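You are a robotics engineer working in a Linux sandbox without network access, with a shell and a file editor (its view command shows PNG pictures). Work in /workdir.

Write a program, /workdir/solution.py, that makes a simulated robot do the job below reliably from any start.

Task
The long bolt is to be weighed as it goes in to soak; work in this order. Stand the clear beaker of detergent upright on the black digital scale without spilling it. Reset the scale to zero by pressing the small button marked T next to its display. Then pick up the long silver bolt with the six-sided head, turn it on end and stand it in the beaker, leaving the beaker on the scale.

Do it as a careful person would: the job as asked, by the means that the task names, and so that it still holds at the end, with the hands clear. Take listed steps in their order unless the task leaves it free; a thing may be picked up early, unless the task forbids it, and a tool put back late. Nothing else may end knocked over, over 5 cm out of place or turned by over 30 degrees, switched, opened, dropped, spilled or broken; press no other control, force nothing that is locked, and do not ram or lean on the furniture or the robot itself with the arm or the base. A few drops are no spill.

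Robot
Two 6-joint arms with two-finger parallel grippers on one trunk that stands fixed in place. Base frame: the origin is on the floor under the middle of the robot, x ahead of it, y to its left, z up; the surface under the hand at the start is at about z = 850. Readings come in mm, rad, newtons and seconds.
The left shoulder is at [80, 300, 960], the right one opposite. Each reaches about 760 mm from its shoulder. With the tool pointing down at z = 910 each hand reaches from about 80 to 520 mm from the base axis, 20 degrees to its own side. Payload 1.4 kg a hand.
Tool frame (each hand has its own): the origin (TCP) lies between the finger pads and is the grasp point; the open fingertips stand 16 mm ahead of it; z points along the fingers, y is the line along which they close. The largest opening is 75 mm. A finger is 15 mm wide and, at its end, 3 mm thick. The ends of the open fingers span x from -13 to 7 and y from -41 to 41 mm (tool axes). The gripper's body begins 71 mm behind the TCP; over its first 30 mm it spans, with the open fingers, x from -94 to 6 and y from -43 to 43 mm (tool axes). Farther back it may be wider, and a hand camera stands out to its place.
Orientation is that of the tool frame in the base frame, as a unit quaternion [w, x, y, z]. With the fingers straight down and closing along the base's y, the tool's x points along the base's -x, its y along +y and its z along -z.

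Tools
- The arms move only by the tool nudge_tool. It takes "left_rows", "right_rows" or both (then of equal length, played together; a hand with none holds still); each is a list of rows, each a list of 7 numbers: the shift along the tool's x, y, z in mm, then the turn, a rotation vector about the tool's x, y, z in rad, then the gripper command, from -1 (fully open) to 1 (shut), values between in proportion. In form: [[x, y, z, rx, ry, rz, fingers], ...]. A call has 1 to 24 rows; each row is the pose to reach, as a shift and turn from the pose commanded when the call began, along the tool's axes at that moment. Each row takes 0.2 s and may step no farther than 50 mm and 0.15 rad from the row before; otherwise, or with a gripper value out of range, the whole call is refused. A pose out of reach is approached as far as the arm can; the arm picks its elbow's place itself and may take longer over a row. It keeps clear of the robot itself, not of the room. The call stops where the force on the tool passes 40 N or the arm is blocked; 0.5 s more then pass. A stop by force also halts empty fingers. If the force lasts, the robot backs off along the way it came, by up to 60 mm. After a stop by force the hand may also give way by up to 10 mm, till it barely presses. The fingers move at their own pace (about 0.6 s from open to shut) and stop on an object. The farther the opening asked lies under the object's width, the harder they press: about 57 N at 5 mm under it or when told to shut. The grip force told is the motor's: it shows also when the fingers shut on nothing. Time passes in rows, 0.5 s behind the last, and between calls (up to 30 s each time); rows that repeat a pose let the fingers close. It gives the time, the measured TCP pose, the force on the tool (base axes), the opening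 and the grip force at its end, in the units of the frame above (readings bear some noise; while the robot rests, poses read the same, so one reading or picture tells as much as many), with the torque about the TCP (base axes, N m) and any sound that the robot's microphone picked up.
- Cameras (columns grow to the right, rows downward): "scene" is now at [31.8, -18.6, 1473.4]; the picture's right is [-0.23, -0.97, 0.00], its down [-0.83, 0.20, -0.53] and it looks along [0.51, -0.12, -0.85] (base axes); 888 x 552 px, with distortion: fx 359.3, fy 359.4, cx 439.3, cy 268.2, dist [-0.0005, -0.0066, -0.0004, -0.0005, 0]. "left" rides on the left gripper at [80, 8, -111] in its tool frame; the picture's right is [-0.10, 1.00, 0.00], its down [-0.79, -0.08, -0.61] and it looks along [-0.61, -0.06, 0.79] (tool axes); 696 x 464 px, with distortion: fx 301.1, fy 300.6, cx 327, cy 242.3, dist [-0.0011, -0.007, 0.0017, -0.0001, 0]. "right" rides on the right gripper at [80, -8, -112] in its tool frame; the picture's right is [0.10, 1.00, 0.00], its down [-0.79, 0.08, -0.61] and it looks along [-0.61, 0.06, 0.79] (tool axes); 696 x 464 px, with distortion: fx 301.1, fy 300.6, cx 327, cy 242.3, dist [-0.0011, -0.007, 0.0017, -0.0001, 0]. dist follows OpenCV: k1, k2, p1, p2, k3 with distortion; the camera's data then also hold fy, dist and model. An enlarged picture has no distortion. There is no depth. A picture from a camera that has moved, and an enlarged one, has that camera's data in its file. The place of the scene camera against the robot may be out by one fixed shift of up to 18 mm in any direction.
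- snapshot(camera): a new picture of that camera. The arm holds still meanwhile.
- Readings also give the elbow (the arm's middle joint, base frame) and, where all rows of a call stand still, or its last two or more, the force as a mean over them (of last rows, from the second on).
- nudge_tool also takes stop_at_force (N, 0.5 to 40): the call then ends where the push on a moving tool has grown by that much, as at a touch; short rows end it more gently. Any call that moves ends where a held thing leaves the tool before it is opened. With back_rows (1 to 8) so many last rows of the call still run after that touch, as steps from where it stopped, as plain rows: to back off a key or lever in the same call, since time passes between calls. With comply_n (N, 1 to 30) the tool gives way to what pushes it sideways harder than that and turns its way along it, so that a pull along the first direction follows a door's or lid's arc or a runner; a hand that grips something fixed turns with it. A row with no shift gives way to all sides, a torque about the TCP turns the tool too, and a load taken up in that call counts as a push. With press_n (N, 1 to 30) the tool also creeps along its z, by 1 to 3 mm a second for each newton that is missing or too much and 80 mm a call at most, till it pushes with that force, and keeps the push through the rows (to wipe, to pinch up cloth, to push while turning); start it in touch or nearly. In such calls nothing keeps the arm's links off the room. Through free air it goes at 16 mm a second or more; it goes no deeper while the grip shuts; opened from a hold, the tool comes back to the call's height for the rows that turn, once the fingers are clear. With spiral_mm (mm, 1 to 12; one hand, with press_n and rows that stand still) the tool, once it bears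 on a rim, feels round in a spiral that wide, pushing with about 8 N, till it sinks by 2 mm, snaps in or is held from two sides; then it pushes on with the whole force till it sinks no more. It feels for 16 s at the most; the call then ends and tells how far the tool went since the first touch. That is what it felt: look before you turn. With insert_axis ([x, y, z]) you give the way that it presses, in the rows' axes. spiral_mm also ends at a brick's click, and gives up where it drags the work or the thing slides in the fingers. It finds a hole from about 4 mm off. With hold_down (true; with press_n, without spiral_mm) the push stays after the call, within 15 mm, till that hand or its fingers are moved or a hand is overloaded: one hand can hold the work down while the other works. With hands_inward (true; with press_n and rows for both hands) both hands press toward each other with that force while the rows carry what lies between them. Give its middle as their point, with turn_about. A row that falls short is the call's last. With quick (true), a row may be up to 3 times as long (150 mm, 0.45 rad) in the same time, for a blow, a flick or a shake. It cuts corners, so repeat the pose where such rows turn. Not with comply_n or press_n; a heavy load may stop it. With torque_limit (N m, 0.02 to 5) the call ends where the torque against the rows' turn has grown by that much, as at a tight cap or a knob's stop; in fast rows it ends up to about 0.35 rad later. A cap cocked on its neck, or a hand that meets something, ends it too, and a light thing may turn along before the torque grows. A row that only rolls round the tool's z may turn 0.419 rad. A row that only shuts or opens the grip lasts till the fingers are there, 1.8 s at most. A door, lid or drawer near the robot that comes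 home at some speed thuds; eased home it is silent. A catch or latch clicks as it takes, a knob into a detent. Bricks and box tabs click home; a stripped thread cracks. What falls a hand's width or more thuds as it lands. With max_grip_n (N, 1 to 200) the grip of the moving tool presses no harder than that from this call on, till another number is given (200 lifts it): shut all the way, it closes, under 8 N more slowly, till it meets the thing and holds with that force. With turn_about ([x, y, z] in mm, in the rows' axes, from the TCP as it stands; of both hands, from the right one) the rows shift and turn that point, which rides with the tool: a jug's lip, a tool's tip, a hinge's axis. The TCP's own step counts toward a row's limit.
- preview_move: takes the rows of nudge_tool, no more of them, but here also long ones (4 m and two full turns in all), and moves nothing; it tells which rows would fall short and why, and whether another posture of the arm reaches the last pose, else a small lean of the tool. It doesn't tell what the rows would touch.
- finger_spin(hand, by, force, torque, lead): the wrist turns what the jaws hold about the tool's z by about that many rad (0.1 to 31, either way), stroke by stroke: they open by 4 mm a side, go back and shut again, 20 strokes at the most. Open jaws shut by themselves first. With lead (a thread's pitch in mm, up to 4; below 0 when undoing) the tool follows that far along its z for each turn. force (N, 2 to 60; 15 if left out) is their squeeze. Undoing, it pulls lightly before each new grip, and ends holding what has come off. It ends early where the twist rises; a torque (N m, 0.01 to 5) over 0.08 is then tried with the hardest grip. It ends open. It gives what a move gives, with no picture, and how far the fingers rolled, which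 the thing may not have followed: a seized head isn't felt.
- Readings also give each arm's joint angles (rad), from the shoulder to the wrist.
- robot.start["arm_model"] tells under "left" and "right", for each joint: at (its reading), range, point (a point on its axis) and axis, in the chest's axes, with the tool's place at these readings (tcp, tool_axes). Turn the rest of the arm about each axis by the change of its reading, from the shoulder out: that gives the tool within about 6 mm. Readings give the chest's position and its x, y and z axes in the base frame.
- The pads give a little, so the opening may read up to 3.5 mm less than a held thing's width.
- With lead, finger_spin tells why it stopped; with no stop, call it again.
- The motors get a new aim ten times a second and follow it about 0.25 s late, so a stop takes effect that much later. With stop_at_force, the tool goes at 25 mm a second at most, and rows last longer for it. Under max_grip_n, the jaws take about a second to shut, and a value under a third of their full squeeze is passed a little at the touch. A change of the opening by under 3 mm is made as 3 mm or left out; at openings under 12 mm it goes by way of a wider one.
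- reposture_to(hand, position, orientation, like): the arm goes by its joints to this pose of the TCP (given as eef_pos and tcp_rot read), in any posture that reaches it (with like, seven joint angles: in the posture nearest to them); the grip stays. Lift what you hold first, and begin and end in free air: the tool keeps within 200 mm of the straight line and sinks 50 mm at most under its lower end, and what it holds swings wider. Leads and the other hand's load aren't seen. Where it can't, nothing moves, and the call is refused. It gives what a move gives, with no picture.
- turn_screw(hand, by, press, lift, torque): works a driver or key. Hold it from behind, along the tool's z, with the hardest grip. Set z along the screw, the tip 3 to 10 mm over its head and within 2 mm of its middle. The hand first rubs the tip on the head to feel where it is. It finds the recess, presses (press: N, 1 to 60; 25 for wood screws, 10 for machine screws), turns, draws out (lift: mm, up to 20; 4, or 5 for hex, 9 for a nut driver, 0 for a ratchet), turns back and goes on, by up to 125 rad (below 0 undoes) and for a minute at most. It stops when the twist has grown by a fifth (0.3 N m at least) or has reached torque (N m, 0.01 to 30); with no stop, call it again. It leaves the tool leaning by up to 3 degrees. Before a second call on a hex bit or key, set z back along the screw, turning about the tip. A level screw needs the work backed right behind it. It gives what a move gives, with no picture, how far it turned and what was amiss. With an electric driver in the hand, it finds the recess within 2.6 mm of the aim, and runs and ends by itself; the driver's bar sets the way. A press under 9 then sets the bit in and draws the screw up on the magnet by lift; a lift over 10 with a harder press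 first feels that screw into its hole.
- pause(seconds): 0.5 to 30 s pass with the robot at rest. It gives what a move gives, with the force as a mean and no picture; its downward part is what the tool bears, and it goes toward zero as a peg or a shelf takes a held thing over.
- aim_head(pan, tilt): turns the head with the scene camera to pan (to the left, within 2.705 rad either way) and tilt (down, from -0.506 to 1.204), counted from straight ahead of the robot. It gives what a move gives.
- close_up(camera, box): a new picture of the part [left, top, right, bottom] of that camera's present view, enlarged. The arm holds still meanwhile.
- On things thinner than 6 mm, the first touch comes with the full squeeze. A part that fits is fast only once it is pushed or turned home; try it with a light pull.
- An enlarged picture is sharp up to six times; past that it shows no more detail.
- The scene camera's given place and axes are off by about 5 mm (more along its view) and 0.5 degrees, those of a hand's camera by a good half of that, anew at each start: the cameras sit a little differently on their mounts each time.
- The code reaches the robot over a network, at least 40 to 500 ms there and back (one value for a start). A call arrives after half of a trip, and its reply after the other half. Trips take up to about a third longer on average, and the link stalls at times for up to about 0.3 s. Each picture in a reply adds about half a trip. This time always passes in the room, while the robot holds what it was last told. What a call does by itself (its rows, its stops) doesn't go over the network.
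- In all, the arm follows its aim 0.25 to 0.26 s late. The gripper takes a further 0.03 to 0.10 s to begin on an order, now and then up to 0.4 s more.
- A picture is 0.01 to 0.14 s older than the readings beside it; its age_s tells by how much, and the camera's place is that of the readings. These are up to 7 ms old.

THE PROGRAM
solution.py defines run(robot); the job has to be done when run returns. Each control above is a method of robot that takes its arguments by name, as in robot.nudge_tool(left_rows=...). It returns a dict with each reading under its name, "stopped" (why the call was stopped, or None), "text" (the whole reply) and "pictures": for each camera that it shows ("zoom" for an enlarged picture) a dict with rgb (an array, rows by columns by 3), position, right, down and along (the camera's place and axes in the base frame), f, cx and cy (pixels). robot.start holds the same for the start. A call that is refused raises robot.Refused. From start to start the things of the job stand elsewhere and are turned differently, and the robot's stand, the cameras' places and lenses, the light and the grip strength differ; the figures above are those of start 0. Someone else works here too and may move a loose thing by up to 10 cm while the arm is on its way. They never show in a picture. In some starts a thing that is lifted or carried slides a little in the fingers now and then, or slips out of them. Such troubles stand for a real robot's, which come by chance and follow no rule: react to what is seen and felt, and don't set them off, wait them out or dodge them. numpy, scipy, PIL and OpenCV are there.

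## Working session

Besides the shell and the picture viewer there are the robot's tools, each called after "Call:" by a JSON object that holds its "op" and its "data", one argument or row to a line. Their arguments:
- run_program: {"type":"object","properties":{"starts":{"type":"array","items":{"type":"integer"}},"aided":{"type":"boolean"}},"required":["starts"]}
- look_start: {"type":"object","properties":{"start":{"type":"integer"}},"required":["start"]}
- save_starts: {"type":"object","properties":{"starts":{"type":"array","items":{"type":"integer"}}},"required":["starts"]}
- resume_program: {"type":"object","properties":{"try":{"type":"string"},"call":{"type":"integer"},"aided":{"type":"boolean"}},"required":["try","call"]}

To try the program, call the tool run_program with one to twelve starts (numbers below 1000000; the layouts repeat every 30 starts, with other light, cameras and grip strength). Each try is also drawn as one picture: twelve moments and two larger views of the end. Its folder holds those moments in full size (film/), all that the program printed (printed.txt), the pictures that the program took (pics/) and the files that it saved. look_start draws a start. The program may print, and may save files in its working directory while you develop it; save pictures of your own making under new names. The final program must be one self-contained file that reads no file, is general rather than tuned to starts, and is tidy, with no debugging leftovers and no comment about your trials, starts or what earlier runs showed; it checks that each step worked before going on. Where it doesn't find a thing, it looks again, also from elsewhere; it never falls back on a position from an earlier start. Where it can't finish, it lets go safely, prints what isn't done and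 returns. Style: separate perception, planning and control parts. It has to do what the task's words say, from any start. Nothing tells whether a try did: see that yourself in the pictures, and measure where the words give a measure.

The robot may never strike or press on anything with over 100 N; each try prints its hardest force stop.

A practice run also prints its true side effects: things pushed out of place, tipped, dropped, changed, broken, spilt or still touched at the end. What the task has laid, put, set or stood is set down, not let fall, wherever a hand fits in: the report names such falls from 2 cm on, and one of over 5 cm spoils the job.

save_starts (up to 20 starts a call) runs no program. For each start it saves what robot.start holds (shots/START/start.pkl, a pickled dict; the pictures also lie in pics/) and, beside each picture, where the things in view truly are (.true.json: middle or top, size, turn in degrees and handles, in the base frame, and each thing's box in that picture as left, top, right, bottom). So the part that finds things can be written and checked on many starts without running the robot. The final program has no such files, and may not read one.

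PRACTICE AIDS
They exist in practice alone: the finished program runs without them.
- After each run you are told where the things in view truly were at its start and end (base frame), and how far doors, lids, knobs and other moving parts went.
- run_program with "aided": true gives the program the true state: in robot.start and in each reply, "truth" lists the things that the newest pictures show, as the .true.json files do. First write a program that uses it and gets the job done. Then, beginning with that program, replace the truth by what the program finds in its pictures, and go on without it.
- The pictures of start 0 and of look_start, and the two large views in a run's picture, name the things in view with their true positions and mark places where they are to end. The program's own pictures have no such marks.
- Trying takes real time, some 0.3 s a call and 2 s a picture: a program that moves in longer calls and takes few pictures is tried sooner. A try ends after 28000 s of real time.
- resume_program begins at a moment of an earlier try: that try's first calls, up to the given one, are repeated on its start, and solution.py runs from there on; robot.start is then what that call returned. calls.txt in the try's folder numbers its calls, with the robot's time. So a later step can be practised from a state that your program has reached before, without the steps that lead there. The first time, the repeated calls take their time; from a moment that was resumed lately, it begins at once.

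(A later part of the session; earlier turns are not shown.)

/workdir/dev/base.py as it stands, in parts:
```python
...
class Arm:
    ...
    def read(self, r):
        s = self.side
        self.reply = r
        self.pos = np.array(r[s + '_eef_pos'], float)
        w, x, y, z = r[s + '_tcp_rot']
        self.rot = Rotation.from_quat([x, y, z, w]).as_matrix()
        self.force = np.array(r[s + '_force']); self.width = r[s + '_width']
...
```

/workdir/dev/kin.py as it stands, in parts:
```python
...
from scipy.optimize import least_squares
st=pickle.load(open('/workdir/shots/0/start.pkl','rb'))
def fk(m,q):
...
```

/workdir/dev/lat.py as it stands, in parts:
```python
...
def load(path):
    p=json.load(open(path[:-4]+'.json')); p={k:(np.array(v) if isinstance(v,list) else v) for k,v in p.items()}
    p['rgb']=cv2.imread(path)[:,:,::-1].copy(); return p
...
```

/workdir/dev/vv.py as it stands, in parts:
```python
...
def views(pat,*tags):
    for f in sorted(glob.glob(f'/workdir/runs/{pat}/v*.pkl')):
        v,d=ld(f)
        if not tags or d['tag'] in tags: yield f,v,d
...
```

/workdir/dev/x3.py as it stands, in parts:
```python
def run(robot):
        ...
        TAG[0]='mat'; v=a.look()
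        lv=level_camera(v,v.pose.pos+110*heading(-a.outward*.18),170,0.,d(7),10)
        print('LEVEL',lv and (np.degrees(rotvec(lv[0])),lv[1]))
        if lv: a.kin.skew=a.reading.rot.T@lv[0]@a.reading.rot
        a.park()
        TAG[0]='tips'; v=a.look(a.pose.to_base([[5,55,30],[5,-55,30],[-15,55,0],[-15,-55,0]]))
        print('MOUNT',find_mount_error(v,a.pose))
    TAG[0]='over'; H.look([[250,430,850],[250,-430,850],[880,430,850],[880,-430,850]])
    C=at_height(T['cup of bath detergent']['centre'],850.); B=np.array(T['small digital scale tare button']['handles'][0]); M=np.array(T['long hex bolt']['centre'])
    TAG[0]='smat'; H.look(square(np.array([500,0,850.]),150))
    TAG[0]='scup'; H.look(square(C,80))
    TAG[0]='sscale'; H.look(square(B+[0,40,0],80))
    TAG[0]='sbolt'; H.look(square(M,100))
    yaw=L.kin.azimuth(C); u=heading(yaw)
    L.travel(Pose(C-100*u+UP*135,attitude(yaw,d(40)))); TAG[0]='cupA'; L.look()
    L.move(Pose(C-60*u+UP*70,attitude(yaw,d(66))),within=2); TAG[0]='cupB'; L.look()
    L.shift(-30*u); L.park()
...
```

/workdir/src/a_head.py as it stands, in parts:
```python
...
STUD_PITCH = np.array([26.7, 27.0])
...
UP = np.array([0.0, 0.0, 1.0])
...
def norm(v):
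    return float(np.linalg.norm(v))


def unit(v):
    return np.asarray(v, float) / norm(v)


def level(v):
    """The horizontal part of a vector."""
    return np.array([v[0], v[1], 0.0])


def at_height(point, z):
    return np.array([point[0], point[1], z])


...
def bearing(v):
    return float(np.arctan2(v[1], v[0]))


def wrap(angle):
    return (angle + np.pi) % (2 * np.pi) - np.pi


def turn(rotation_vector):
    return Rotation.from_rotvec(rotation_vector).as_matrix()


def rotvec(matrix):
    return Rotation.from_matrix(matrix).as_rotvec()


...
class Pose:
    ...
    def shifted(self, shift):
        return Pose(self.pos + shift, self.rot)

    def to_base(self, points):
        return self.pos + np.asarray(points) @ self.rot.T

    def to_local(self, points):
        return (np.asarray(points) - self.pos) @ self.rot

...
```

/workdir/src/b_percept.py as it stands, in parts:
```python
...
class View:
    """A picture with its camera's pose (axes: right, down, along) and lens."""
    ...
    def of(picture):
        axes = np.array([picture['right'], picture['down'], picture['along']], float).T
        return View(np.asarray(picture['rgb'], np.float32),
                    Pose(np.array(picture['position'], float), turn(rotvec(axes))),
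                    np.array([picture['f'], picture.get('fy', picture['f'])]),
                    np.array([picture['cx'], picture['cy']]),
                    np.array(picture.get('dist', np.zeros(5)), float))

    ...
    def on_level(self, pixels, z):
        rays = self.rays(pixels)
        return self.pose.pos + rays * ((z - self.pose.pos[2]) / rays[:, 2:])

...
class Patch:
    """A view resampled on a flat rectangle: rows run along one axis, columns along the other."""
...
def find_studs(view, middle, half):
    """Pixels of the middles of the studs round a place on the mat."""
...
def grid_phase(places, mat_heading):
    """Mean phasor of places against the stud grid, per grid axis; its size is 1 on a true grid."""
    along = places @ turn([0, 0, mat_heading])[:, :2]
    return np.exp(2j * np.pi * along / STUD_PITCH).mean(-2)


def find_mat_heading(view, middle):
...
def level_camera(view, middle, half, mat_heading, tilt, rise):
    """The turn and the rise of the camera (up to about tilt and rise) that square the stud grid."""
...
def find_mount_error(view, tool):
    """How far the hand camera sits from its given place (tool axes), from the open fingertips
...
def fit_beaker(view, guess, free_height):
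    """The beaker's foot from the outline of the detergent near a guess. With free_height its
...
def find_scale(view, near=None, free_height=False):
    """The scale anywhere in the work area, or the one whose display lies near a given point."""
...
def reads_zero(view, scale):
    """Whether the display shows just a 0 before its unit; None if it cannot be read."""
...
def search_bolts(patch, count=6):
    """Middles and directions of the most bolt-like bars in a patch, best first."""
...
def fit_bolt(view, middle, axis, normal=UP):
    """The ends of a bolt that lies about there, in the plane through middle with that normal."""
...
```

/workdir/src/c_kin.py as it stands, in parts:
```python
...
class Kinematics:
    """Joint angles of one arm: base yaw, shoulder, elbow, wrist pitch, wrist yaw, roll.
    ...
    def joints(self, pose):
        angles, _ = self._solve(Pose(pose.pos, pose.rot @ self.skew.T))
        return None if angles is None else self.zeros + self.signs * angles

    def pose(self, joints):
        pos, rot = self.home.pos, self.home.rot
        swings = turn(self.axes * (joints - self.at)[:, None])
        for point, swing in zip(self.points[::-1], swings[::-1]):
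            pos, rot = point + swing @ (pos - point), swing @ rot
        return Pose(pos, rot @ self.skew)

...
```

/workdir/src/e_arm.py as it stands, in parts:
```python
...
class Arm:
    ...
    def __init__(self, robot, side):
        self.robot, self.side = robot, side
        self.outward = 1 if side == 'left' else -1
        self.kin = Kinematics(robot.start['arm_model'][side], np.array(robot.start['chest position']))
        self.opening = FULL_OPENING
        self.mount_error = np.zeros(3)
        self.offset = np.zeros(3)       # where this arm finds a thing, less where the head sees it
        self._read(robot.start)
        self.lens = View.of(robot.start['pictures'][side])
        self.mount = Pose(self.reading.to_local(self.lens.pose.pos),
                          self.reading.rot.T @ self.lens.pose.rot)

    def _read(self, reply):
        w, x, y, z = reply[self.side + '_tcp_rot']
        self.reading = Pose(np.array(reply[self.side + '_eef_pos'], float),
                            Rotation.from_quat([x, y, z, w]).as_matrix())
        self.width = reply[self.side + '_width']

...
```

View /workdir/view/m.png

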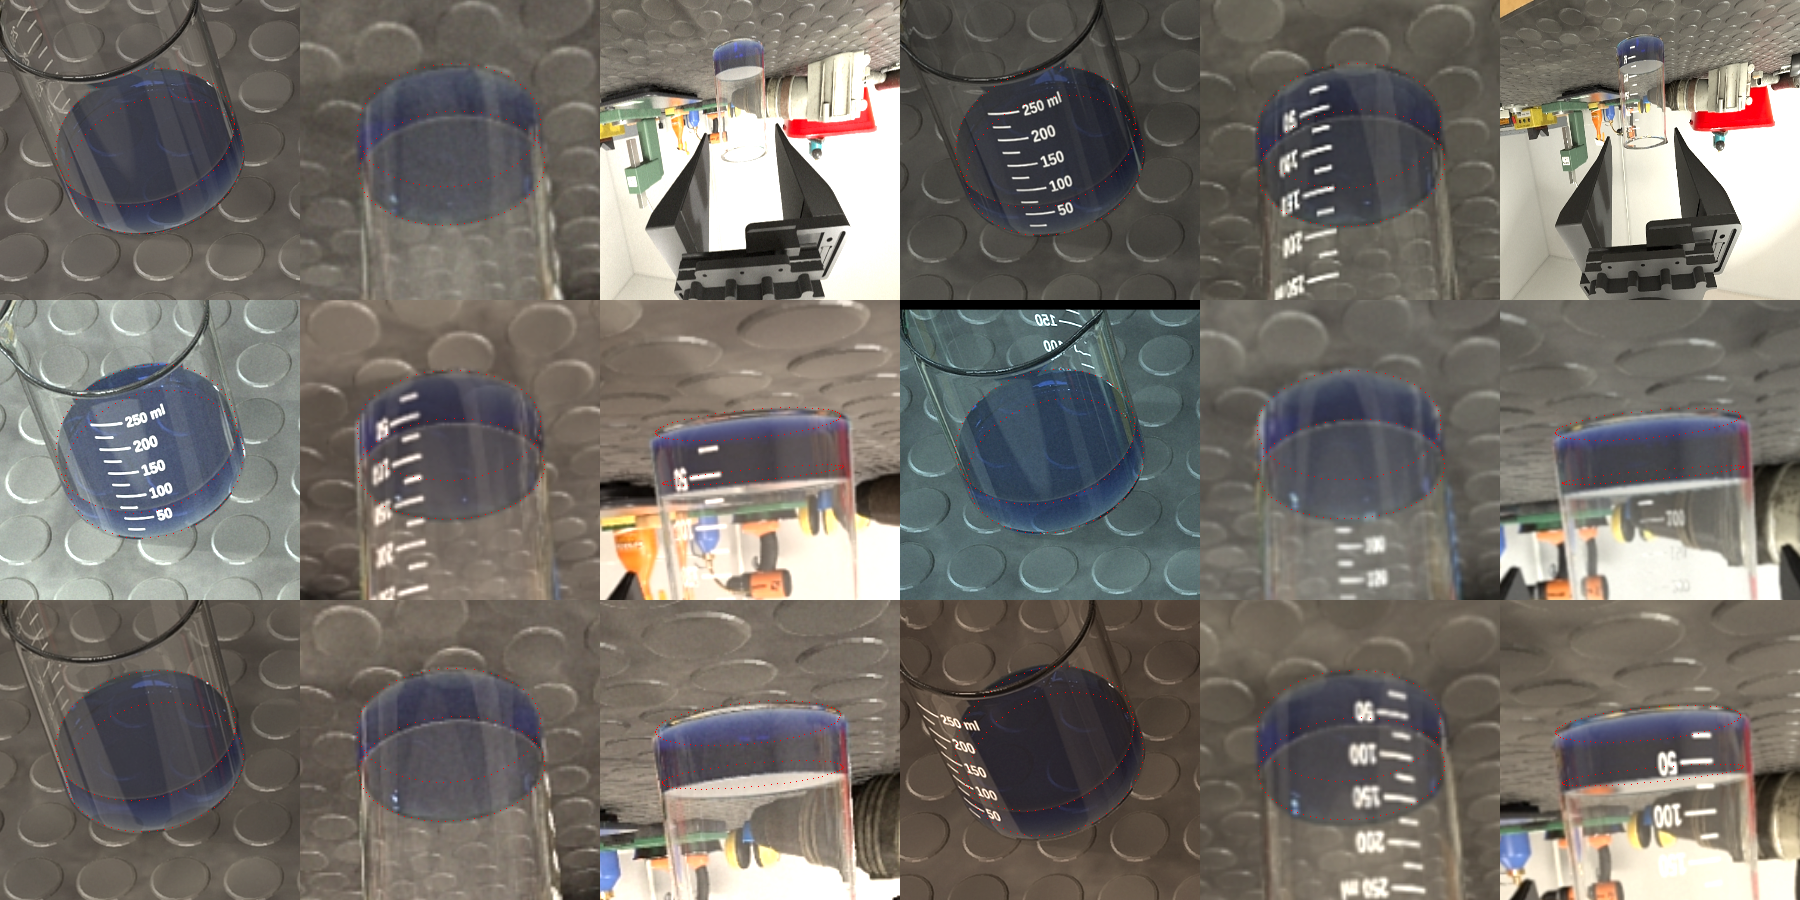

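```bash
cd /workdir/dev; grep -h -A0 -E "LEVEL|MOUNT" ../runs/006*/printed.txt | paste - - - - | sed 's/array//g; s/LEVEL//g'| cut -c1-200; cat > t_lev.py <<'E'
from vv import *
for run in sorted(glob.glob('/workdir/runs/006*')):
    pat=os.path.basename(run); me={}
    for f,v,d in views(pat,'tips'):
        me[d['kind']]=find_mount_error(v,Pose(d['tcp'],d['tool']))-[-4.2,0,3]
    for f,v,d in views(pat,'mat','cupA','cupB','bolt'):
        C=at_height(d['truth']['cup of bath detergent']['centre'],850.)
        v.pose=Pose(v.pose.pos+d['tool']@me[d['kind']],v.pose.rot)
        u=unit(level(v.pose.rot[:,2])); yaw=bearing(d['tool'][:,1])-np.pi/2
        mid=v.on_level(np.array([[340,120.]]),850)[0]
        t0=time.time()
        lv=level_camera(v,mid,170 if d['tag']!='cupB' else 90,0.,np.radians(6),14)
        if lv is None: print(pat,d['tag'],None,len(find_studs(v,mid,170))); continue
        R=turn([0,0,yaw])
        cam=v.pose.pos+UP*lv[1]; tcp=cam+lv[0]@(d['tcp']-v.pose.pos)
        s=''
        if d['tag'].startswith('cup'):
            v.pose=Pose(cam,lv[0]@v.pose.rot); b=fit_beaker(v,C,1)
            s=None if b is None else (b-C-level(tcp-d['tcp']))@R
        print(pat,d['tag'],d['kind'],'rot(fwd,left,up)',np.degrees(rotvec(lv[0]))@R,'camdz %.1f tcpdz %.1f'%(lv[1],tcp[2]-d['tcp'][2]),s)
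E
python t_lev.py
```

```text
 (([-0.9, -2. ,  1.1]), -0.3195768593216526)	--	MOUNT [-8.2 -1.5  4.4]	--
 (([-1.4,  0.6,  0.1]), 0.9904464209781598)	--	MOUNT [-3.9  0.8  3.5]	--
 (([-0.1, -5.3, -3.5]), 0.4590854312900026)	--	MOUNT [-1.2 -1.9 -1. ]	--
 (([-1.9, -1.7, -2.7]), -4.516033787758662)	--	MOUNT [-4.5  1.7  7.3]	--
 (([ 2.3,  2.5, -3.2]), 5.360232644187344)	--	MOUNT [-4.3 -1.  -1.3]	--
 (([ 1. ,  1.2, -3.6]), 0.8823299234326525)	--	MOUNT [-1.5  4.3  2.5]	--
 (([ 3.2,  1.3, -2.7]), -2.6030691073651115)	--	MOUNT [-4.9  3.4  4.6]	--
 (([ 0.4,  0.8, -1.3]), -0.30761148247889153)	--	MOUNT [-5.8  0.2  2.7]	--
 (([-2.6,  0.6,  6.3]), -0.4482683396706371)	--	MOUNT [-0.2  2.4  2.5]	--
 (([-0.6, -0.3, -0.2]), -1.3226989500321176)	--	MOUNT [-5.6 -1.8  4.4]	--
 (([-1.1,  1.4,  3.2]), -0.1744437419419851)	--	MOUNT [-5.2 -1.4  2.5]	--
 (([ 2.7, -1.2, -0.9]), -0.6260851048226616)	--	MOUNT [-4.6 -0.   4.2]	
006_start1 mat left rot(fwd,left,up) [-0.6 -2.1  1.1] camdz -0.2 tcpdz 3.9 
006_start1 mat right rot(fwd,left,up) [-1.2  0.5  0.1] camdz 0.9 tcpdz -0.4 
006_start1 cupA left rot(fwd,left,up) [ 0.2 -0.1 -0.1] camdz 5.9 tcpdz 6.0 [-4.1 -0.5  3.6]
006_start1 cupB None 89
006_start1 bolt right rot(fwd,left,up) [-0.2 -0.1  0.2] camdz 0.6 tcpdz 0.7 
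006_start13 mat left rot(fwd,left,up) [ 0.8 -5.3 -3.6] camdz -2.7 tcpdz 8.5 
006_start13 mat right rot(fwd,left,up) [-2.2 -1.3 -2.7] camdz -0.5 tcpdz 1.9 
006_start13 cupA left rot(fwd,left,up) [-0.3 -0.3 -0.3] camdz 13.2 tcpdz 14.0 [ 0.1 -0.9  2.9]
006_start13 cupB None 78
006_start13 bolt right rot(fwd,left,up) [ 3.2 -2.3 -0.4] camdz -6.9 tcpdz -4.2 
006_start19 mat left rot(fwd,left,up) [ 2.1  3.7 -3.1] camdz 2.7 tcpdz -4.9 
006_start19 mat right rot(fwd,left,up) [ 1.3  1.  -3.7] camdz 1.9 tcpdz -0.2 
006_start19 cupA None 102
006_start19 cupB None 111
006_start19 bolt right rot(fwd,left,up) [-0.1  0.1 -0.1] camdz 0.4 tcpdz 0.3 
006_start2 mat left rot(fwd,left,up) [ 3.   2.2 -2.6] camdz -0.6 tcpdz -5.4 
006_start2 mat right rot(fwd,left,up) [ 0.6  0.7 -1.3] camdz -1.0 tcpdz -2.2 
006_start2 cupA None 89
006_start2 cupB None 88
006_start2 bolt right rot(fwd,left,up) [-0.7 -0.1  0.2] camdz -2.6 tcpdz -2.6 
006_start21 mat left rot(fwd,left,up) [-2.7  0.1  6.3] camdz 0.5 tcpdz 0.4 
006_start21 mat right rot(fwd,left,up) [-0.2  0.3 -0. ] camdz 1.1 tcpdz 0.6 
006_start21 cupA None 91
006_start21 cupB None 138
006_start21 bolt right rot(fwd,left,up) [ 0.5 -0.   0.2] camdz -1.0 tcpdz -0.9 
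006_start7 mat None 97
006_start7 mat right rot(fwd,left,up) [ 2.4 -1.6 -1. ] camdz 0.9 tcpdz 4.4 
006_start7 cupA None 100
006_start7 cupB None 121
006_start7 bolt right rot(fwd,left,up) [0.6 0.5 0.2] camdz 1.7 tcpdz 0.8 
```

```bash
cd /workdir/dev; cat err.py lat2.py | head -150; cat ../runs/005_start0/calls.txt | cut -c1-150 | head -30; cat ../runs/006_start1/pics/024_left.json
```

```text
from lat2 import *
import glob
P=np.array([27.0,27.35])
def err(f,B,side):
    p=load(f); R0,t0=pose(p)
    cam=np.array([[-0.10,1,0],[-0.79,-0.08,-0.61],[-0.61,-0.06,0.79]]) if side=='left' else np.array([[0.10,1,0],[-0.79,0.08,-0.61],[-0.61,0.06,0.79]])
    Rtool=R0@Rot.from_matrix(cam.T).as_matrix().T; tcp=t0-Rtool@[80,8 if side=='left' else -8,-111.5]
    R,t,n,e=latpose(p,P,np.array(B[:2])+[12.5,6.8],tcp)
    dR=R@R0.T
    return f"tcp {tcp.round(0)} pitch {np.degrees(np.arccos(-Rtool[2,2])):.0f} dTCP {(t+dR@(tcp-t0)-tcp).round(1)} rot(base) {np.degrees(Rot.from_matrix(dR).as_rotvec()).round(1)} rot(tool) {(Rtool.T@np.degrees(Rot.from_matrix(dR).as_rotvec())).round(1)} n {n} e {e:.2f}"
def btn(s):
    return {x['name']:x for x in json.load(open(f'/workdir/shots/{s%30}/pics/000_scene.true.json'))['things']}['small digital scale tare button']['centre']
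if __name__=='__main__':
    if len(sys.argv)>1:
        for r in sys.argv[1:]:
            for f in sorted(glob.glob(r+'/pics/*_left.png')+glob.glob(r+'/pics/*_right.png')):
                try: print(f[-14:],err(f,btn(int(r.rstrip('/').split('start')[-1])),'left' if 'left' in f else 'right'))
                except Exception as e: print(f,'fail')
    else:
        for s in range(10):
            for side in ('left','right'): print(s,side[0],err(f'/workdir/shots/{s}/pics/000_{side}.png',btn(s),side))
from lat import *
from scipy.optimize import minimize
def rays(p,uv):
    K,D=KD(p); n=cv2.undistortPoints(np.reshape(uv,(-1,1,2)).astype(float),K,D).reshape(-1,2); return np.c_[n,np.ones(len(n))]
def hit(r,R,t,z=850):
    d=r@R.T; return t+d*((z-t[2])/d[:,2])[:,None]
def studs(p,Rt,rng):
    R,t=Rt; c=t.copy(); fw=R[:,2].copy(); fw[2]=0; c=c+fw/np.linalg.norm(fw)*rng*0.6
    x0,y0=c[0]-rng,c[1]-rng
    im=rect(p,x0,x0+2*rng,y0,y0+2*rng,s=0.7,Rt=Rt); s=rings(im,10.2/0.7)
    pk,v=peaks(s,23,0.35*np.percentile(s,99.95)); pk=pk*0.7+[x0,y0]
    X=np.c_[pk,np.full(len(pk),850)]; uv=proj(p,X,Rt)
    ok=((X-t)@R[:,2]>20)&(uv[:,0]>5)&(uv[:,1]>5)&(uv[:,0]<p['rgb'].shape[1]-5)&(uv[:,1]<p['rgb'].shape[0]-5)
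    return uv[ok],v[ok]
def latpose(p,P=27.,origin=(0,0),anchor=None,rng=200):
    R0,t0=pose(p); uv,v=studs(p,(R0,t0),rng); r=rays(p,uv)
    def mk(x): return Rot.from_rotvec(np.radians(x[:3])).as_matrix()@R0, t0+[0,0,x[3]]
    def coh(x):
        X=hit(r,*mk(x))[:,:2]; d=np.linalg.norm(X-t0[:2],axis=1); w=v/(1+(d/150)**2)
        return -np.abs((w[:,None]*np.exp(2j*np.pi*X/P)).sum(0)).sum()/w.sum()/2
    g=np.random.default_rng(0); c=g.normal(size=(3000,4))*[2.5,2.5,2.5,6]; f=np.array([coh(x) for x in c])
    x=min((minimize(coh,c[k],method='Nelder-Mead') for k in f.argsort()[:6]),key=lambda s:s.fun).x
    R,t=mk(x); uv,v=studs(p,(R,t),rng); r=rays(p,uv)
    X=hit(r,R,t)[:,:2]; ph=np.angle((v[:,None]*np.exp(2j*np.pi*(X-origin)/P)).sum(0))/2/np.pi*P
    t=t-[*ph,0]
    if anchor is not None:
        e=(t+R@R0.T@(anchor-t0)-anchor)[:2]; t=t-[*(np.round(e/P)*P),0]
    for it in range(2):
        X=hit(r,R,t)[:,:2]; G=np.round((X-origin)/P)*P+origin; ok=np.linalg.norm(X-G,axis=1)<3
        G3=np.c_[G[ok],np.full(ok.sum(),850)]
        def res(y): return (proj(p,G3,(Rot.from_rotvec(y[:3]).as_matrix()@R,t+y[3:]))-uv[ok]).ravel()
        s=least_squares(res,np.zeros(6),loss='soft_l1'); R,t=Rot.from_rotvec(s.x[:3]).as_matrix()@R,t+s.x[3:]
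    return R,t,ok.sum(),np.median(np.abs(s.fun))
if __name__=='__main__':
    # lattice pitch and origin from the scene pictures and the true button
    for s in range(0,14):
        p=load(f'/workdir/shots/{s}/pics/000_scene.png'); T={x['name']:x for x in json.load(open(f'/workdir/shots/{s}/pics/000_scene.true.json'))['things']}
        B=np.array(T['small digital scale tare button']['centre'])
        im=rect(p,B[0]-250,B[0]+200,B[1]-200,B[1]+250,s=0.7); sc=rings(im,10.2/0.7)
        pk,v=peaks(sc,23,0.35*np.percentile(sc,99.95)); pk=pk*0.7+[-250,-200]
        im=rect(p,B[0]-30,B[0]+30,B[1]-30,B[1]+20,z=871,s=0.25).mean(2); w=np.maximum(im-(im.max()+np.median(im))/2,0); i,j=np.indices(w.shape); off=np.array([(w*i).sum(),(w*j).sum()])/w.sum()*0.25-30
        pk-=off; out=[]
        for ax in (0,1):
            P=np.arange(25,29,0.01); a=np.exp(2j*np.pi*pk[:,ax][None]/P[:,None]).mean(1); k=np.abs(a).argmax(); out+=[P[k],abs(a[k]),np.angle(a[k])/2/np.pi*P[k]]
        print(s,off.round(1),np.round(out,2))
1 1.3 s aim_head
2 2.7 s nudge_tool
3 4.0 s nudge_tool
4 6.2 s nudge_tool
5 10.2 s nudge_tool
6 10.5 s close_up
7 14.2 s nudge_tool
8 14.4 s snapshot
9 14.8 s close_up
10 16.3 s nudge_tool
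11 17.2 s nudge_tool
12 17.5 s close_up
13 19.8 s nudge_tool
14 20.7 s nudge_tool
15 21.9 s nudge_tool
16 23.0 s nudge_tool
17 24.2 s nudge_tool
18 25.3 s nudge_tool
19 26.5 s nudge_tool
20 27.6 s nudge_tool
21 28.8 s nudge_tool
22 29.9 s nudge_tool
23 31.1 s nudge_tool
24 32.0 s nudge_tool
25 33.4 s nudge_tool
26 34.4 s nudge_tool
27 35.5 s nudge_tool
28 36.4 s nudge_tool
29 37.6 s nudge_tool
30 38.7 s nudge_tool
{"position": [298.3, 275.0, 1023.6], "right": [0.2394, 0.9679, 0.0765], "down": [0.2167, -0.1301, 0.9675], "along": [0.9465, -0.215, -0.2409], "f": 301.1, "cx": 327.0, "cy": 242.3, "fy": 300.6, "dist": [-0.0011, -0.007, 0.0017, -0.0001, 0], "model": "radial", "age_s": 0.036}
```

```bash
cd /workdir/dev; cat > t_joint.py <<'E'
from vv import *
import json
exec(open('/workdir/src/c_kin.py').read())
from lat import load
S=pickle.load(open('/workdir/shots/0/start.pkl','rb'))
def quat(q): return Rotation.from_quat([*q[1:],q[0]]).as_matrix()
KIN={s:Kinematics(S['arm_model'][s],np.array(S['chest position'])) for s in ('left','right')}
def mount(S,s):
    t=Pose(np.array(S[s+'_eef_pos']),quat(S[s+'_tcp_rot'])); v=View.of(S['pictures'][s]); return Pose(t.to_local(v.pose.pos),t.rot.T@v.pose.rot)
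def solve(v,B,half=170,rise=10,tilt=3):
    """true camera pose from the lattice, nearest to v.pose"""
    mid=v.on_level(v.size*[0.5,0.3],850)[0]
    if norm(level(mid-v.pose.pos))>260 or (mid-v.pose.pos)@v.pose.rot[:,2]<0: mid=v.pose.pos+150*unit(level(v.pose.rot[:,2]))
    lv=level_camera(v,mid,half,0.,np.radians(tilt),rise)
    if lv is None: return None
    w=replace(v,pose=Pose(v.pose.pos+UP*lv[1],lv[0]@v.pose.rot))
    pl=w.on_level(find_studs(w,mid,half),850)-[*B[:2],0]-[12.5,6.8,0]
    ph=np.angle(grid_phase(pl,0.))/2/np.pi*STUD_PITCH
    return w.pose.shifted(-np.r_[ph,0])
if __name__=='__main__':
  for run in sorted(glob.glob('/workdir/runs/006*')):
    st=int(run.split('start')[-1]); S1=pickle.load(open(f'/workdir/shots/{st}/start.pkl','rb'))
    B=[d for f,v,d in views(os.path.basename(run),'over')][0]['truth']['small digital scale tare button']['centre']
    for side in ('left','right'):
        kin=KIN[side]; M=mount(S1,side); dq=None
        fs=sorted(glob.glob(run+f'/pics/*_{side}.png'))
        for f in fs:
            v=View.of(load(f)); rot=v.pose.rot@M.rot.T; tool=Pose(v.pose.pos-rot@M.pos,rot); q=kin.joints(tool)
            def pred(dq):
                a,b=kin.pose(q),kin.pose(q+dq); t=Pose(tool.pos+b.pos-a.pos,b.rot@a.rot.T@tool.rot); return t
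            if dq is None:
                c=solve(v,B,tilt=7)
                if c is None: print('no'); break
                r=c.rot@M.rot.T; t=Pose(c.pos-r@M.pos,r); t.pos[:2]-=np.round((t.pos-tool.pos)[:2]/STUD_PITCH)*STUD_PITCH
                dq=kin.joints(t)-q
                print(st,side,'start dTCP',t.pos-tool.pos,'rot',np.degrees(rotvec(t.rot@tool.rot.T)),'dq',np.degrees(dq)); continue
            p=pred(dq); c=solve(replace(v,pose=Pose(p.to_base(M.pos),p.rot@M.rot)),B)
            if c is None: print('   ',f[-14:],'pred',p.pos-tool.pos,'fail'); continue
            r=c.rot@M.rot.T; t=Pose(c.pos-r@M.pos,r)
            print('   ',f[-14:],'pred',p.pos-tool.pos,'meas',t.pos-tool.pos,'res',t.pos-p.pos,np.degrees(rotvec(t.rot@p.rot.T)))
E
python t_joint.py
```

```text
no
1 right start dTCP [-1.4 -0.1 -0.1] rot [-1.1  0.6  0.6] dq [ 0.6  0.2 -0.2  0.5  1.1 -0.1]
    /014_right.png pred [-1.4  0.2 -0.8] meas [-2.3 -1.  -0.8] res [-0.9 -1.2 -0. ] [-0.2  0.  -0.1]
    /046_right.png pred [-1.4 -0.3 -0.3] meas [-0.5 -0.6  0.2] res [ 0.9 -0.4  0.5] [-0.2 -0.   0.2]
no
13 right start dTCP [-1.   1.  -4.4] rot [-2.9 -1.5 -1.4] dq [ 1.3 -1.3  2.7 -2.9  2.9  2.7]
    /013_right.png pred [ 0.8  2.5 -3.3] meas [-0.2  3.3 -2. ] res [-1.   0.8  1.3] [-0.5  0.  -0.5]
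    /049_right.png pred [ 0.2  1.6 -7.5] meas [-0.8  1.5 -8.3] res [-1.1 -0.1 -0.8] [-0.5  0.4 -0.1]
19 left start dTCP [-0.8  0.2  4.3] rot [ 0.8  3.  -3.7] dq [ 0.8  2.4 -4.   4.7  0.9 -2.9]
    s/005_left.png pred [-3.3  0.   1.5] meas [-4.2  4.1 -0.5] res [-0.9  4.1 -2. ] [0.1 0.  0.1]
    s/021_left.png pred [0.2 0.4 3.6] fail
    s/025_left.png pred [ 8.3 -2.7 -3.6] fail
19 right start dTCP [-2.9  5.2  1.2] rot [ 0.6  0.8 -3.5] dq [ 0.1  0.  -0.2  0.9 -0.6  3.7]
    /011_right.png pred [-4.   4.7  0.1] meas [-5.8  2.8 -1.1] res [-1.8 -1.9 -1.1] [-0.5  0.1 -0.5]
    /040_right.png pred [-4.5  3.7  1.2] meas [-3.8  1.1  0.8] res [ 0.8 -2.6 -0.4] [-0.7  0.1 -0.3]
2 left start dTCP [-1.4  3.4 -2.4] rot [ 2.5  3.3 -3.7] dq [ 1.   2.9 -3.1  3.5  2.5 -2.6]
    s/006_left.png pred [-0.8  2.6 -5.4] meas [-1.7  8.1 -6. ] res [-1.   5.6 -0.6] [-0.  -0.3  0.2]
    s/025_left.png pred [ 1.9  2.5 -5.4] fail
    s/029_left.png pred [  6.5   1.  -11.9] fail
2 right start dTCP [-1.   1.9 -1.8] rot [ 0.5  0.7 -1.1] dq [-0.1  0.5 -0.2  0.3 -0.5  1.1]
    /015_right.png pred [-0.6  1.8 -2.5] meas [-3.  -0.1 -1.5] res [-2.4 -1.9  1.1] [-0.2  0.1 -0.4]
    /046_right.png pred [-0.7  1.5 -2.6] meas [-2.4 -0.4 -2. ] res [-1.8 -2.   0.6] [-0.4  0.  -0.1]
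21 left start dTCP [-6.   3.5  0.1] rot [-0.8  0.3  6.9] dq [-1.7 -1.   1.6 -0.3 -0.8  5.2]
    s/006_left.png pred [-4.3  6.2 -1.1] meas [-7.8  5.1 -0.5] res [-3.5 -1.   0.6] [-0.3 -0.  -0.1]
    s/026_left.png pred [-5.1  7.6 -2.7] meas [-7.4  5.8 -2.8] res [-2.4 -1.8 -0.1] [-0.7 -0.  -0.3]
    s/028_left.png pred [-5.5  8.9 -2.2] fail
21 right start dTCP [-1.5 -1.2 -3.3] rot [ 0.1 -0.7 -0. ] dq [-0.2 -0.7  1.7 -1.7 -0.1 -0.2]
    /014_right.png pred [ 0.5 -1.5 -2.8] meas [-1.1 -1.6 -1.1] res [-1.5 -0.1  1.7] [-0.5  0.6 -0.1]
    /046_right.png pred [ 1.6 -1.7 -1.6] meas [-1.8 -0.4 -1.9] res [-3.3  1.3 -0.3] [-0.3  0.5  0.2]
no
7 right start dTCP [-0.  -0.7 -0.9] rot [ 2.7 -1.9 -1.8] dq [-1.5 -1.7  2.4 -2.6 -2.8  0.3]
    /014_right.png pred [ 1.2 -2.1  0.8] meas [-2.2 -0.1  3.2] res [-3.5  1.9  2.4] [-0.1  0.1 -0.1]
    /044_right.png pred [ 4.1 -3.   2.6] meas [-2.7  1.3 -0.2] res [-6.8  4.3 -2.8] [-0.3 -0.3  0.2]
```

```bash
cd /workdir/dev; cat > t_joint2.py <<'E'
from t_joint import *
print(KIN['left'].lengths,KIN['left'].centre)
DATA={}
for run in sorted(glob.glob('/workdir/runs/006*'))+sorted(glob.glob('/workdir/runs/00[345]*')):
    st=int(run.split('start')[-1]); S1=pickle.load(open(f'/workdir/shots/{st}/start.pkl','rb'))
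    B={x['name']:x for x in json.load(open(f'/workdir/shots/{st}/pics/000_scene.true.json'))['things']}['small digital scale tare button']['centre']
    for side in ('left','right'):
        kin=KIN[side]; M=mount(S1,side); dq=None
        fs=sorted(glob.glob(run+f'/pics/*_{side}.png')); 
        if side=='right' and '006' in run: fs=sorted(fs+sorted(glob.glob(run+'/pics/*_zoom.png'))[-2:])
        for f in fs:
            v=View.of(load(f)); rot=v.pose.rot@M.rot.T; tool=Pose(v.pose.pos-rot@M.pos,rot)
            if 'zoom' in f:
                d=[d for _,w,d in views(os.path.basename(run),'btnA','btnB') if norm(d['pos']-v.pose.pos)<25 and abs(d['focal'][0]-v.focal[0])<0.01][0]; continue
            q=kin.joints(tool)
            if q is None: continue
            if dq is None:
                c=solve(v,B,tilt=7,half=130,rise=14)
                if c is None: print(st,side,'no'); continue
                r=c.rot@M.rot.T; t=Pose(c.pos-r@M.pos,r); t.pos[:2]-=np.round((t.pos-tool.pos)[:2]/STUD_PITCH)*STUD_PITCH
                dq=np.r_[0,0,0,least_squares(lambda x:rotvec(kin.pose(q+np.r_[0,0,0,x]).rot@kin.pose(q).rot.T@tool.rot@t.rot.T),np.zeros(3)).x]
                sh=t.pos-tool.pos-(kin.pose(q+dq).pos-kin.pose(q).pos)
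                DATA.setdefault((st,side),[]).append((q,t.pos-tool.pos,rotvec(t.rot@tool.rot.T)))
                print(st,side,f[-14:],'dTCP',t.pos-tool.pos,'dq',np.degrees(dq)[3:],'shift',sh); continue
            a,b=kin.pose(q),kin.pose(q+dq); p=Pose(tool.pos+b.pos-a.pos+sh,b.rot@a.rot.T@tool.rot)
            c=None
            for half in (170,100):
                c=c or solve(replace(v,pose=Pose(p.to_base(M.pos),p.rot@M.rot)),B,half,12,1.5)
            pit=np.degrees(np.arccos(-tool.rot[2,2]))
            if c is None: print('   ',f[-14:],round(pit),'pred',p.pos-tool.pos,'fail'); continue
            r=c.rot@M.rot.T; t=Pose(c.pos-r@M.pos,r)
            DATA[st,side].append((q,t.pos-tool.pos,rotvec(t.rot@tool.rot.T)))
            print('   ',f[-14:],round(pit),'pred',p.pos-tool.pos,'meas',t.pos-tool.pos,'res',t.pos-p.pos,np.degrees(rotvec(t.rot@p.rot.T)))
pickle.dump(DATA,open('jd.pkl','wb'))
E
python t_joint2.py
```

```text
[20.000249998437518, 264.03562259664886, 252.2514618391735, 74.03960040284547] [ -44.    -0.1 -166.3]
1 left no
1 left s/006_left.png dTCP [ 0.9 -1.9  4.1] dq [-2.1 -0.2  1.2] shift [-7.5  1.   2.4]
    s/024_left.png 39 pred [ 0.  -1.5  6.7] meas [-1.3 -0.8  7.4] res [-1.4  0.7  0.6] [-0.  -0.2 -0.1]
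    s/028_left.png 64 pred [-2.6 -1.2  9.6] fail
1 right /000_right.png dTCP [-1.4 -0.5 -0.1] dq [ 0.3  1.  -0.6] shift [-0.2  2.9 -0.4]
    /014_right.png 20 pred [-0.8 -0.7 -0.5] meas [-2.5 -1.  -0.8] res [-1.7 -0.3 -0.3] [-0.2  0.2 -0.1]
    /046_right.png 3 pred [-0.5 -0.7 -0.2] meas [-0.6 -0.5  0.1] res [-0.1  0.2  0.3] [-0.5  0.2  0.2]
13 left no
13 left s/005_left.png dTCP [-6.8 -0.7 10.8] dq [-5.3 -0.7 -3.6] shift [-28.7   2.3   6. ]
    s/024_left.png 35 pred [-9.1 -0.7 16.3] meas [-10.8   0.2  14.7] res [-1.7  0.9 -1.7] [-0.3 -0.4  0.1]
    s/027_left.png 61 pred [-15.3   0.5  23.8] fail
13 right no
13 right /013_right.png dTCP [-0.3  2.8 -1.9] dq [-1.4  3.   1.7] shift [-7.2  8.9 -3.1]
    /049_right.png 16 pred [-1.   1.  -7.4] meas [-1.   1.2 -8.3] res [ 0.   0.3 -0.9] [-0.3  0.6  0.3]
19 left s/000_left.png dTCP [-0.8  0.2  4.2] dq [ 3.1  1.  -3.7] shift [12.  -5.5  1.6]
    s/005_left.png 20 pred [ 0.2  2.3 -0.3] meas [-4.2  4.  -0.5] res [-4.4  1.7 -0.2] [-0.1  0.   0. ]
    s/021_left.png 44 pred [ 2.7  2.9 -5.5] meas [-4.   5.6 -6.7] res [-6.8  2.7 -1.3] [-0.  -0.1  0. ]
    s/025_left.png 69 pred [ 6.8  1.9 -9.6] fail
19 right /000_right.png dTCP [-2.4  4.9  0.9] dq [ 0.9 -0.6  3.6] shift [1.2 0.4 0.2]
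    /011_right.png 21 pred [-3.1  4.2 -0.4] meas [-5.9  2.9 -1.1] res [-2.7 -1.3 -0.7] [-0.5  0.1 -0.5]
    /040_right.png 1 pred [-3.4  3.2  0.9] meas [-3.8  1.1  0.8] res [-0.4 -2.  -0.1] [-0.7  0.  -0.3]
2 left s/000_left.png dTCP [-2.9  3.8 -1.5] dq [ 2.1  2.2 -3.7] shift [ 5.8 -5.6 -3.4]
    s/006_left.png 21 pred [-1.3  5.2 -4.6] meas [-2.3  8.  -6.3] res [-1.1  2.8 -1.8] [0.2 0.6 0.3]
    s/025_left.png 43 pred [-0.5  4.6 -8.3] fail
    s/029_left.png 68 pred [  2.4   4.3 -11.1] fail
2 right /000_right.png dTCP [-0.8  2.  -2. ] dq [ 0.5 -0.4  1.3] shift [ 1.4 -0.  -2.4]
    /015_right.png 20 pred [-1.2  1.6 -2.8] meas [-3.1 -0.  -1.5] res [-1.9 -1.7  1.3] [-0.3  0.2 -0.3]
    /046_right.png 15 pred [-0.7  1.3 -2.6] meas [-2.5 -0.4 -2. ] res [-1.8 -1.7  0.6] [-0.4  0.2  0. ]
21 left s/000_left.png dTCP [-5.9  3.4  0. ] dq [ 0.2 -0.7  6.9] shift [-5.5 10.7 -0.2]
    s/006_left.png 20 pred [-7.3  3.6 -0.2] meas [-7.9  5.3 -0.5] res [-0.6  1.7 -0.3] [ 0.1 -0.1 -0.1]
    s/026_left.png 41 pred [-7.6  3.7 -0.9] fail
    s/028_left.png 66 pred [-7.3  3.6 -1.2] fail
21 right no
21 right /014_right.png dTCP [-0.2 -0.3  0.1] dq [ 0.5  0.7 -0.1] shift [1.5 2.2 0.4]
    /046_right.png 15 pred [-0.4 -0.2  0.2] meas [-1.8 -0.5 -1.9] res [-1.4 -0.3 -2.2] [ 0.6 -0.6  0.2]
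7 left no
7 left s/007_left.png dTCP [-4.5  1.9 -2.3] dq [ 1.3 -0.2  3.5] shift [ 1.4  4.2 -1.5]
    s/024_left.png 42 pred [-3.9  1.8 -4.4] meas [-3.5  0.8 -7.2] res [ 0.4 -1.  -2.9] [ 0.2 -0.2 -0.3]
    s/028_left.png 67 pred [-2.3  1.5 -6.2] fail
7 right /000_right.png dTCP [ 0.1 -0.7 -1.1] dq [-1.9 -2.7  1.9] shift [ -8.1 -10.    0. ]
    /014_right.png 21 pred [-1.8  0.7  1.9] meas [-2.2  0.2  2.7] res [-0.4 -0.5  0.8] [-0.7 -0.1 -0.2]
    /044_right.png 13 pred [-2.8  1.7  0.4] meas [-2.5  1.3 -0.2] res [ 0.3 -0.4 -0.7] [-0.7 -0.2  0.2]
0 left s/000_left.png dTCP [ 1.2  1.3 -1.4] dq [ 2.  -1.8 -1. ] shift [ 9.5  5.9 -3.1]
0 right /000_right.png dTCP [-3.2 -0.2  3.5] dq [-0.4 -0.6 -0.1] shift [-4.8 -1.7  3.7]
0 left s/000_left.png dTCP [ 1.2  1.3 -1.4] dq [ 2.  -1.8 -1. ] shift [ 9.5  5.9 -3.1]
    s/014_left.png 30 pred [ 0.4  3.8 -5.7] meas [-1.2  2.1 -4.3] res [-1.6 -1.7  1.4] [ 0.6 -0.6 -0.2]
    s/018_left.png 45 pred [ 1.4  3.5 -7.8] meas [-0.4  2.3 -6.4] res [-1.7 -1.2  1.4] [ 0.6 -0.4 -0.2]
    s/021_left.png 60 pred [ 2.7  3.1 -9.5] fail
    s/025_left.png 65 pred [ 3.3  2.9 -9.9] fail
    s/029_left.png 65 pred [ 3.3  3.  -9.9] fail
    s/043_left.png 70 pred [ 1.8  4.6 -7.7] fail
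0 right /000_right.png dTCP [-3.2 -0.2  3.5] dq [-0.4 -0.6 -0.1] shift [-4.8 -1.7  3.7]
    /041_right.png 50 pred [-4.2 -0.1  5.1] fail
    /056_right.png 40 pred [-4.2  0.3  4.6] fail
    /061_right.png 1 pred [-4.1  0.4  3.5] meas [-1.7 -3.   2. ] res [ 2.4 -3.5 -1.4] [-0.5 -0.2  0. ]
    /065_right.png 0 pred [-4.   0.4  4.1] meas [-4.2  0.7  2.9] res [-0.1  0.3 -1.1] [-0.8 -0.   0.2]
    /069_right.png 0 pred [-4.3  0.6  3.3] meas [ 0.2 -2.9  1.5] res [ 4.5 -3.5 -1.7] [-0.6  0.5  0.1]
0 left s/000_left.png dTCP [ 1.2  1.3 -1.4] dq [ 2.  -1.8 -1. ] shift [ 9.5  5.9 -3.1]
0 right /000_right.png dTCP [-3.2 -0.2  3.5] dq [-0.4 -0.6 -0.1] shift [-4.8 -1.7  3.7]
    /010_right.png 90 pred [-4.3 -0.3  5.4] fail
```

```bash
cd /workdir/dev; cat > t_scene.py <<'E'
from vv import *
for run in sorted(glob.glob('/workdir/runs/006*')):
    pat=os.path.basename(run); V={d['tag']:(v,d) for f,v,d in views(pat)}
    T=V['over'][1]['truth']; C=at_height(T['cup of bath detergent']['centre'],850.); B=np.array(T['small digital scale tare button']['handles'][0]); M=np.array(T['long hex bolt']['centre'])
    for tag,half in (('smat',160),('over',220)):
        t0=time.time(); v=V[tag][0]; h=find_mat_heading(v,np.array([500,0,850.]))
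        lv=level_camera(v,np.array([500,0,850.]),half,0.,np.radians(1.5),30)
        print(pat,tag,np.degrees(h).round(1),lv and (np.degrees(rotvec(lv[0])),round(lv[1],1)),round(time.time()-t0,1))
        if not lv: continue
        def fix(v): return replace(v,pose=Pose(v.pose.pos+UP*lv[1],lv[0]@v.pose.rot))
        sc=find_scale(fix(V['sscale'][0]),B+[0,55,-3]); b=fit_beaker(fix(V['scup'][0]),C,0); b1=fit_beaker(fix(V['scup'][0]),C,1)
        w=fix(V['sbolt'][0]); c=search_bolts(Patch(w,at_height(M,855),110,1.5)); bo=fit_bolt(w,*c[0])
        print('    btn',sc and sc.button-B,sc and round(norm(level(sc.button-sc.display)),1),sc and reads_zero(fix(V['sscale'][0]),sc),'cup',b-C,b1-b,'bolt',bo and (bo.middle-M,round(norm(bo.head-bo.tip),1),round(np.degrees(wrap(bearing(bo.axis)-np.radians(T['long hex bolt']['yaw']))),1)))
E
python t_scene.py; python vv.py '006*' 4 0.43 over smat sscale sbolt
```

```text
006_start1 smat 0.2 (array([-0.4, -0.1, -0.4]), -6.6) 0.3
    btn [-2.4 -1.   0. ] 54.8 True cup [-5.  -1.4  0. ] [ 3.4  1.6 -4.6] bolt (array([-1.7, -1.2, -1. ]), 129.3, np.float64(-0.8))
006_start1 over 0.2 (array([-0.4, -0.1, -0.5]), -7.2) 0.4
    btn [-1.5 -2.1  0. ] 54.7 True cup [-4.4 -2.5  0. ] [ 3.6  1.7 -4.9] bolt (array([-0.8, -2.3, -1. ]), 129.6, np.float64(-0.8))
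006_start13 smat 0.3 (array([ 0.3,  0.2, -0.2]), -8.8) 0.3
    btn [-1.1 -4.1  0. ] 54.9 True cup [-0.8 -6.2  0. ] [ 4.4  1.8 -6. ] bolt (array([-0.9, -5.5, -1. ]), 129.3, np.float64(0.3))
006_start13 over 0.1 (array([ 0.2,  0.7, -0.2]), -5.0) 0.4
    btn [-7.3 -3.9  0. ] 54.7 True cup [-5.8 -6.3  0. ] [ 5.1  2.1 -7. ] bolt (array([-5.5, -5.8, -1. ]), 129.3, np.float64(0.2))
006_start19 smat 0.0 (array([ 0.2, -0.4,  0. ]), -7.1) 0.3
    btn [-1.8 -1.9  0. ] 54.9 True cup [-2.3 -3.9  0. ] [ 1.2  0.5 -1.9] bolt (array([-0.9, -1.3, -1. ]), 130.8, np.float64(0.0))
006_start19 over -0.2 (array([ 0.1, -0.6, -0. ]), -8.8) 0.4
    btn [-0.2 -3.4  0. ] 54.9 True cup [-1.1 -5.6  0. ] [ 1.7  0.7 -2.7] bolt (array([ 0.4, -2.7, -1. ]), 131.1, np.float64(-0.2))
006_start2 smat -1.2 (array([-0.3,  0.3,  0.9]), -9.8) 0.3
    btn [3.9 4.5 0. ] 54.7 True cup [3.3 6.6 0. ] [ 1.3  0.6 -1.7] bolt None
006_start2 over -1.3 (array([-0.4,  0.4,  0.9]), -9.7) 0.3
    btn [3.6 3.3 0. ] 54.7 True cup [2.6 5.2 0. ] [ 1.8  0.8 -2.4] bolt None
006_start21 smat 0.1 (array([ 0.1,  0.7, -0.2]), -14.0) 0.3
    btn [ 4.9 -1.1  0. ] 54.9 True cup [ 2.4 -1.2  0. ] [ 3.7  1.3 -4.1] bolt None
006_start21 over 0.1 (array([-0. ,  0.4, -0.2]), -16.3) 0.3
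    btn [ 8.3 -2.   0. ] 54.8 True cup [ 5.5 -2.1  0. ] [ 3.   1.1 -3.4] bolt None
006_start7 smat 0.2 (array([-0.6, -0. , -0.5]), 0.8) 0.3
    btn [ 6.  -2.7  0. ] 54.7 True cup [ 5.3 -5.1  0. ] [ 14.1   7.1 -21.4] bolt None
006_start7 over 0.1 (array([-0.7, -0.2, -0.5]), -0.4) 0.4
    btn [ 7.2 -3.6  0. ] 54.7 True cup [ 6.2 -6.3  0. ] [ 14.5   7.3 -21.9] bolt None
```

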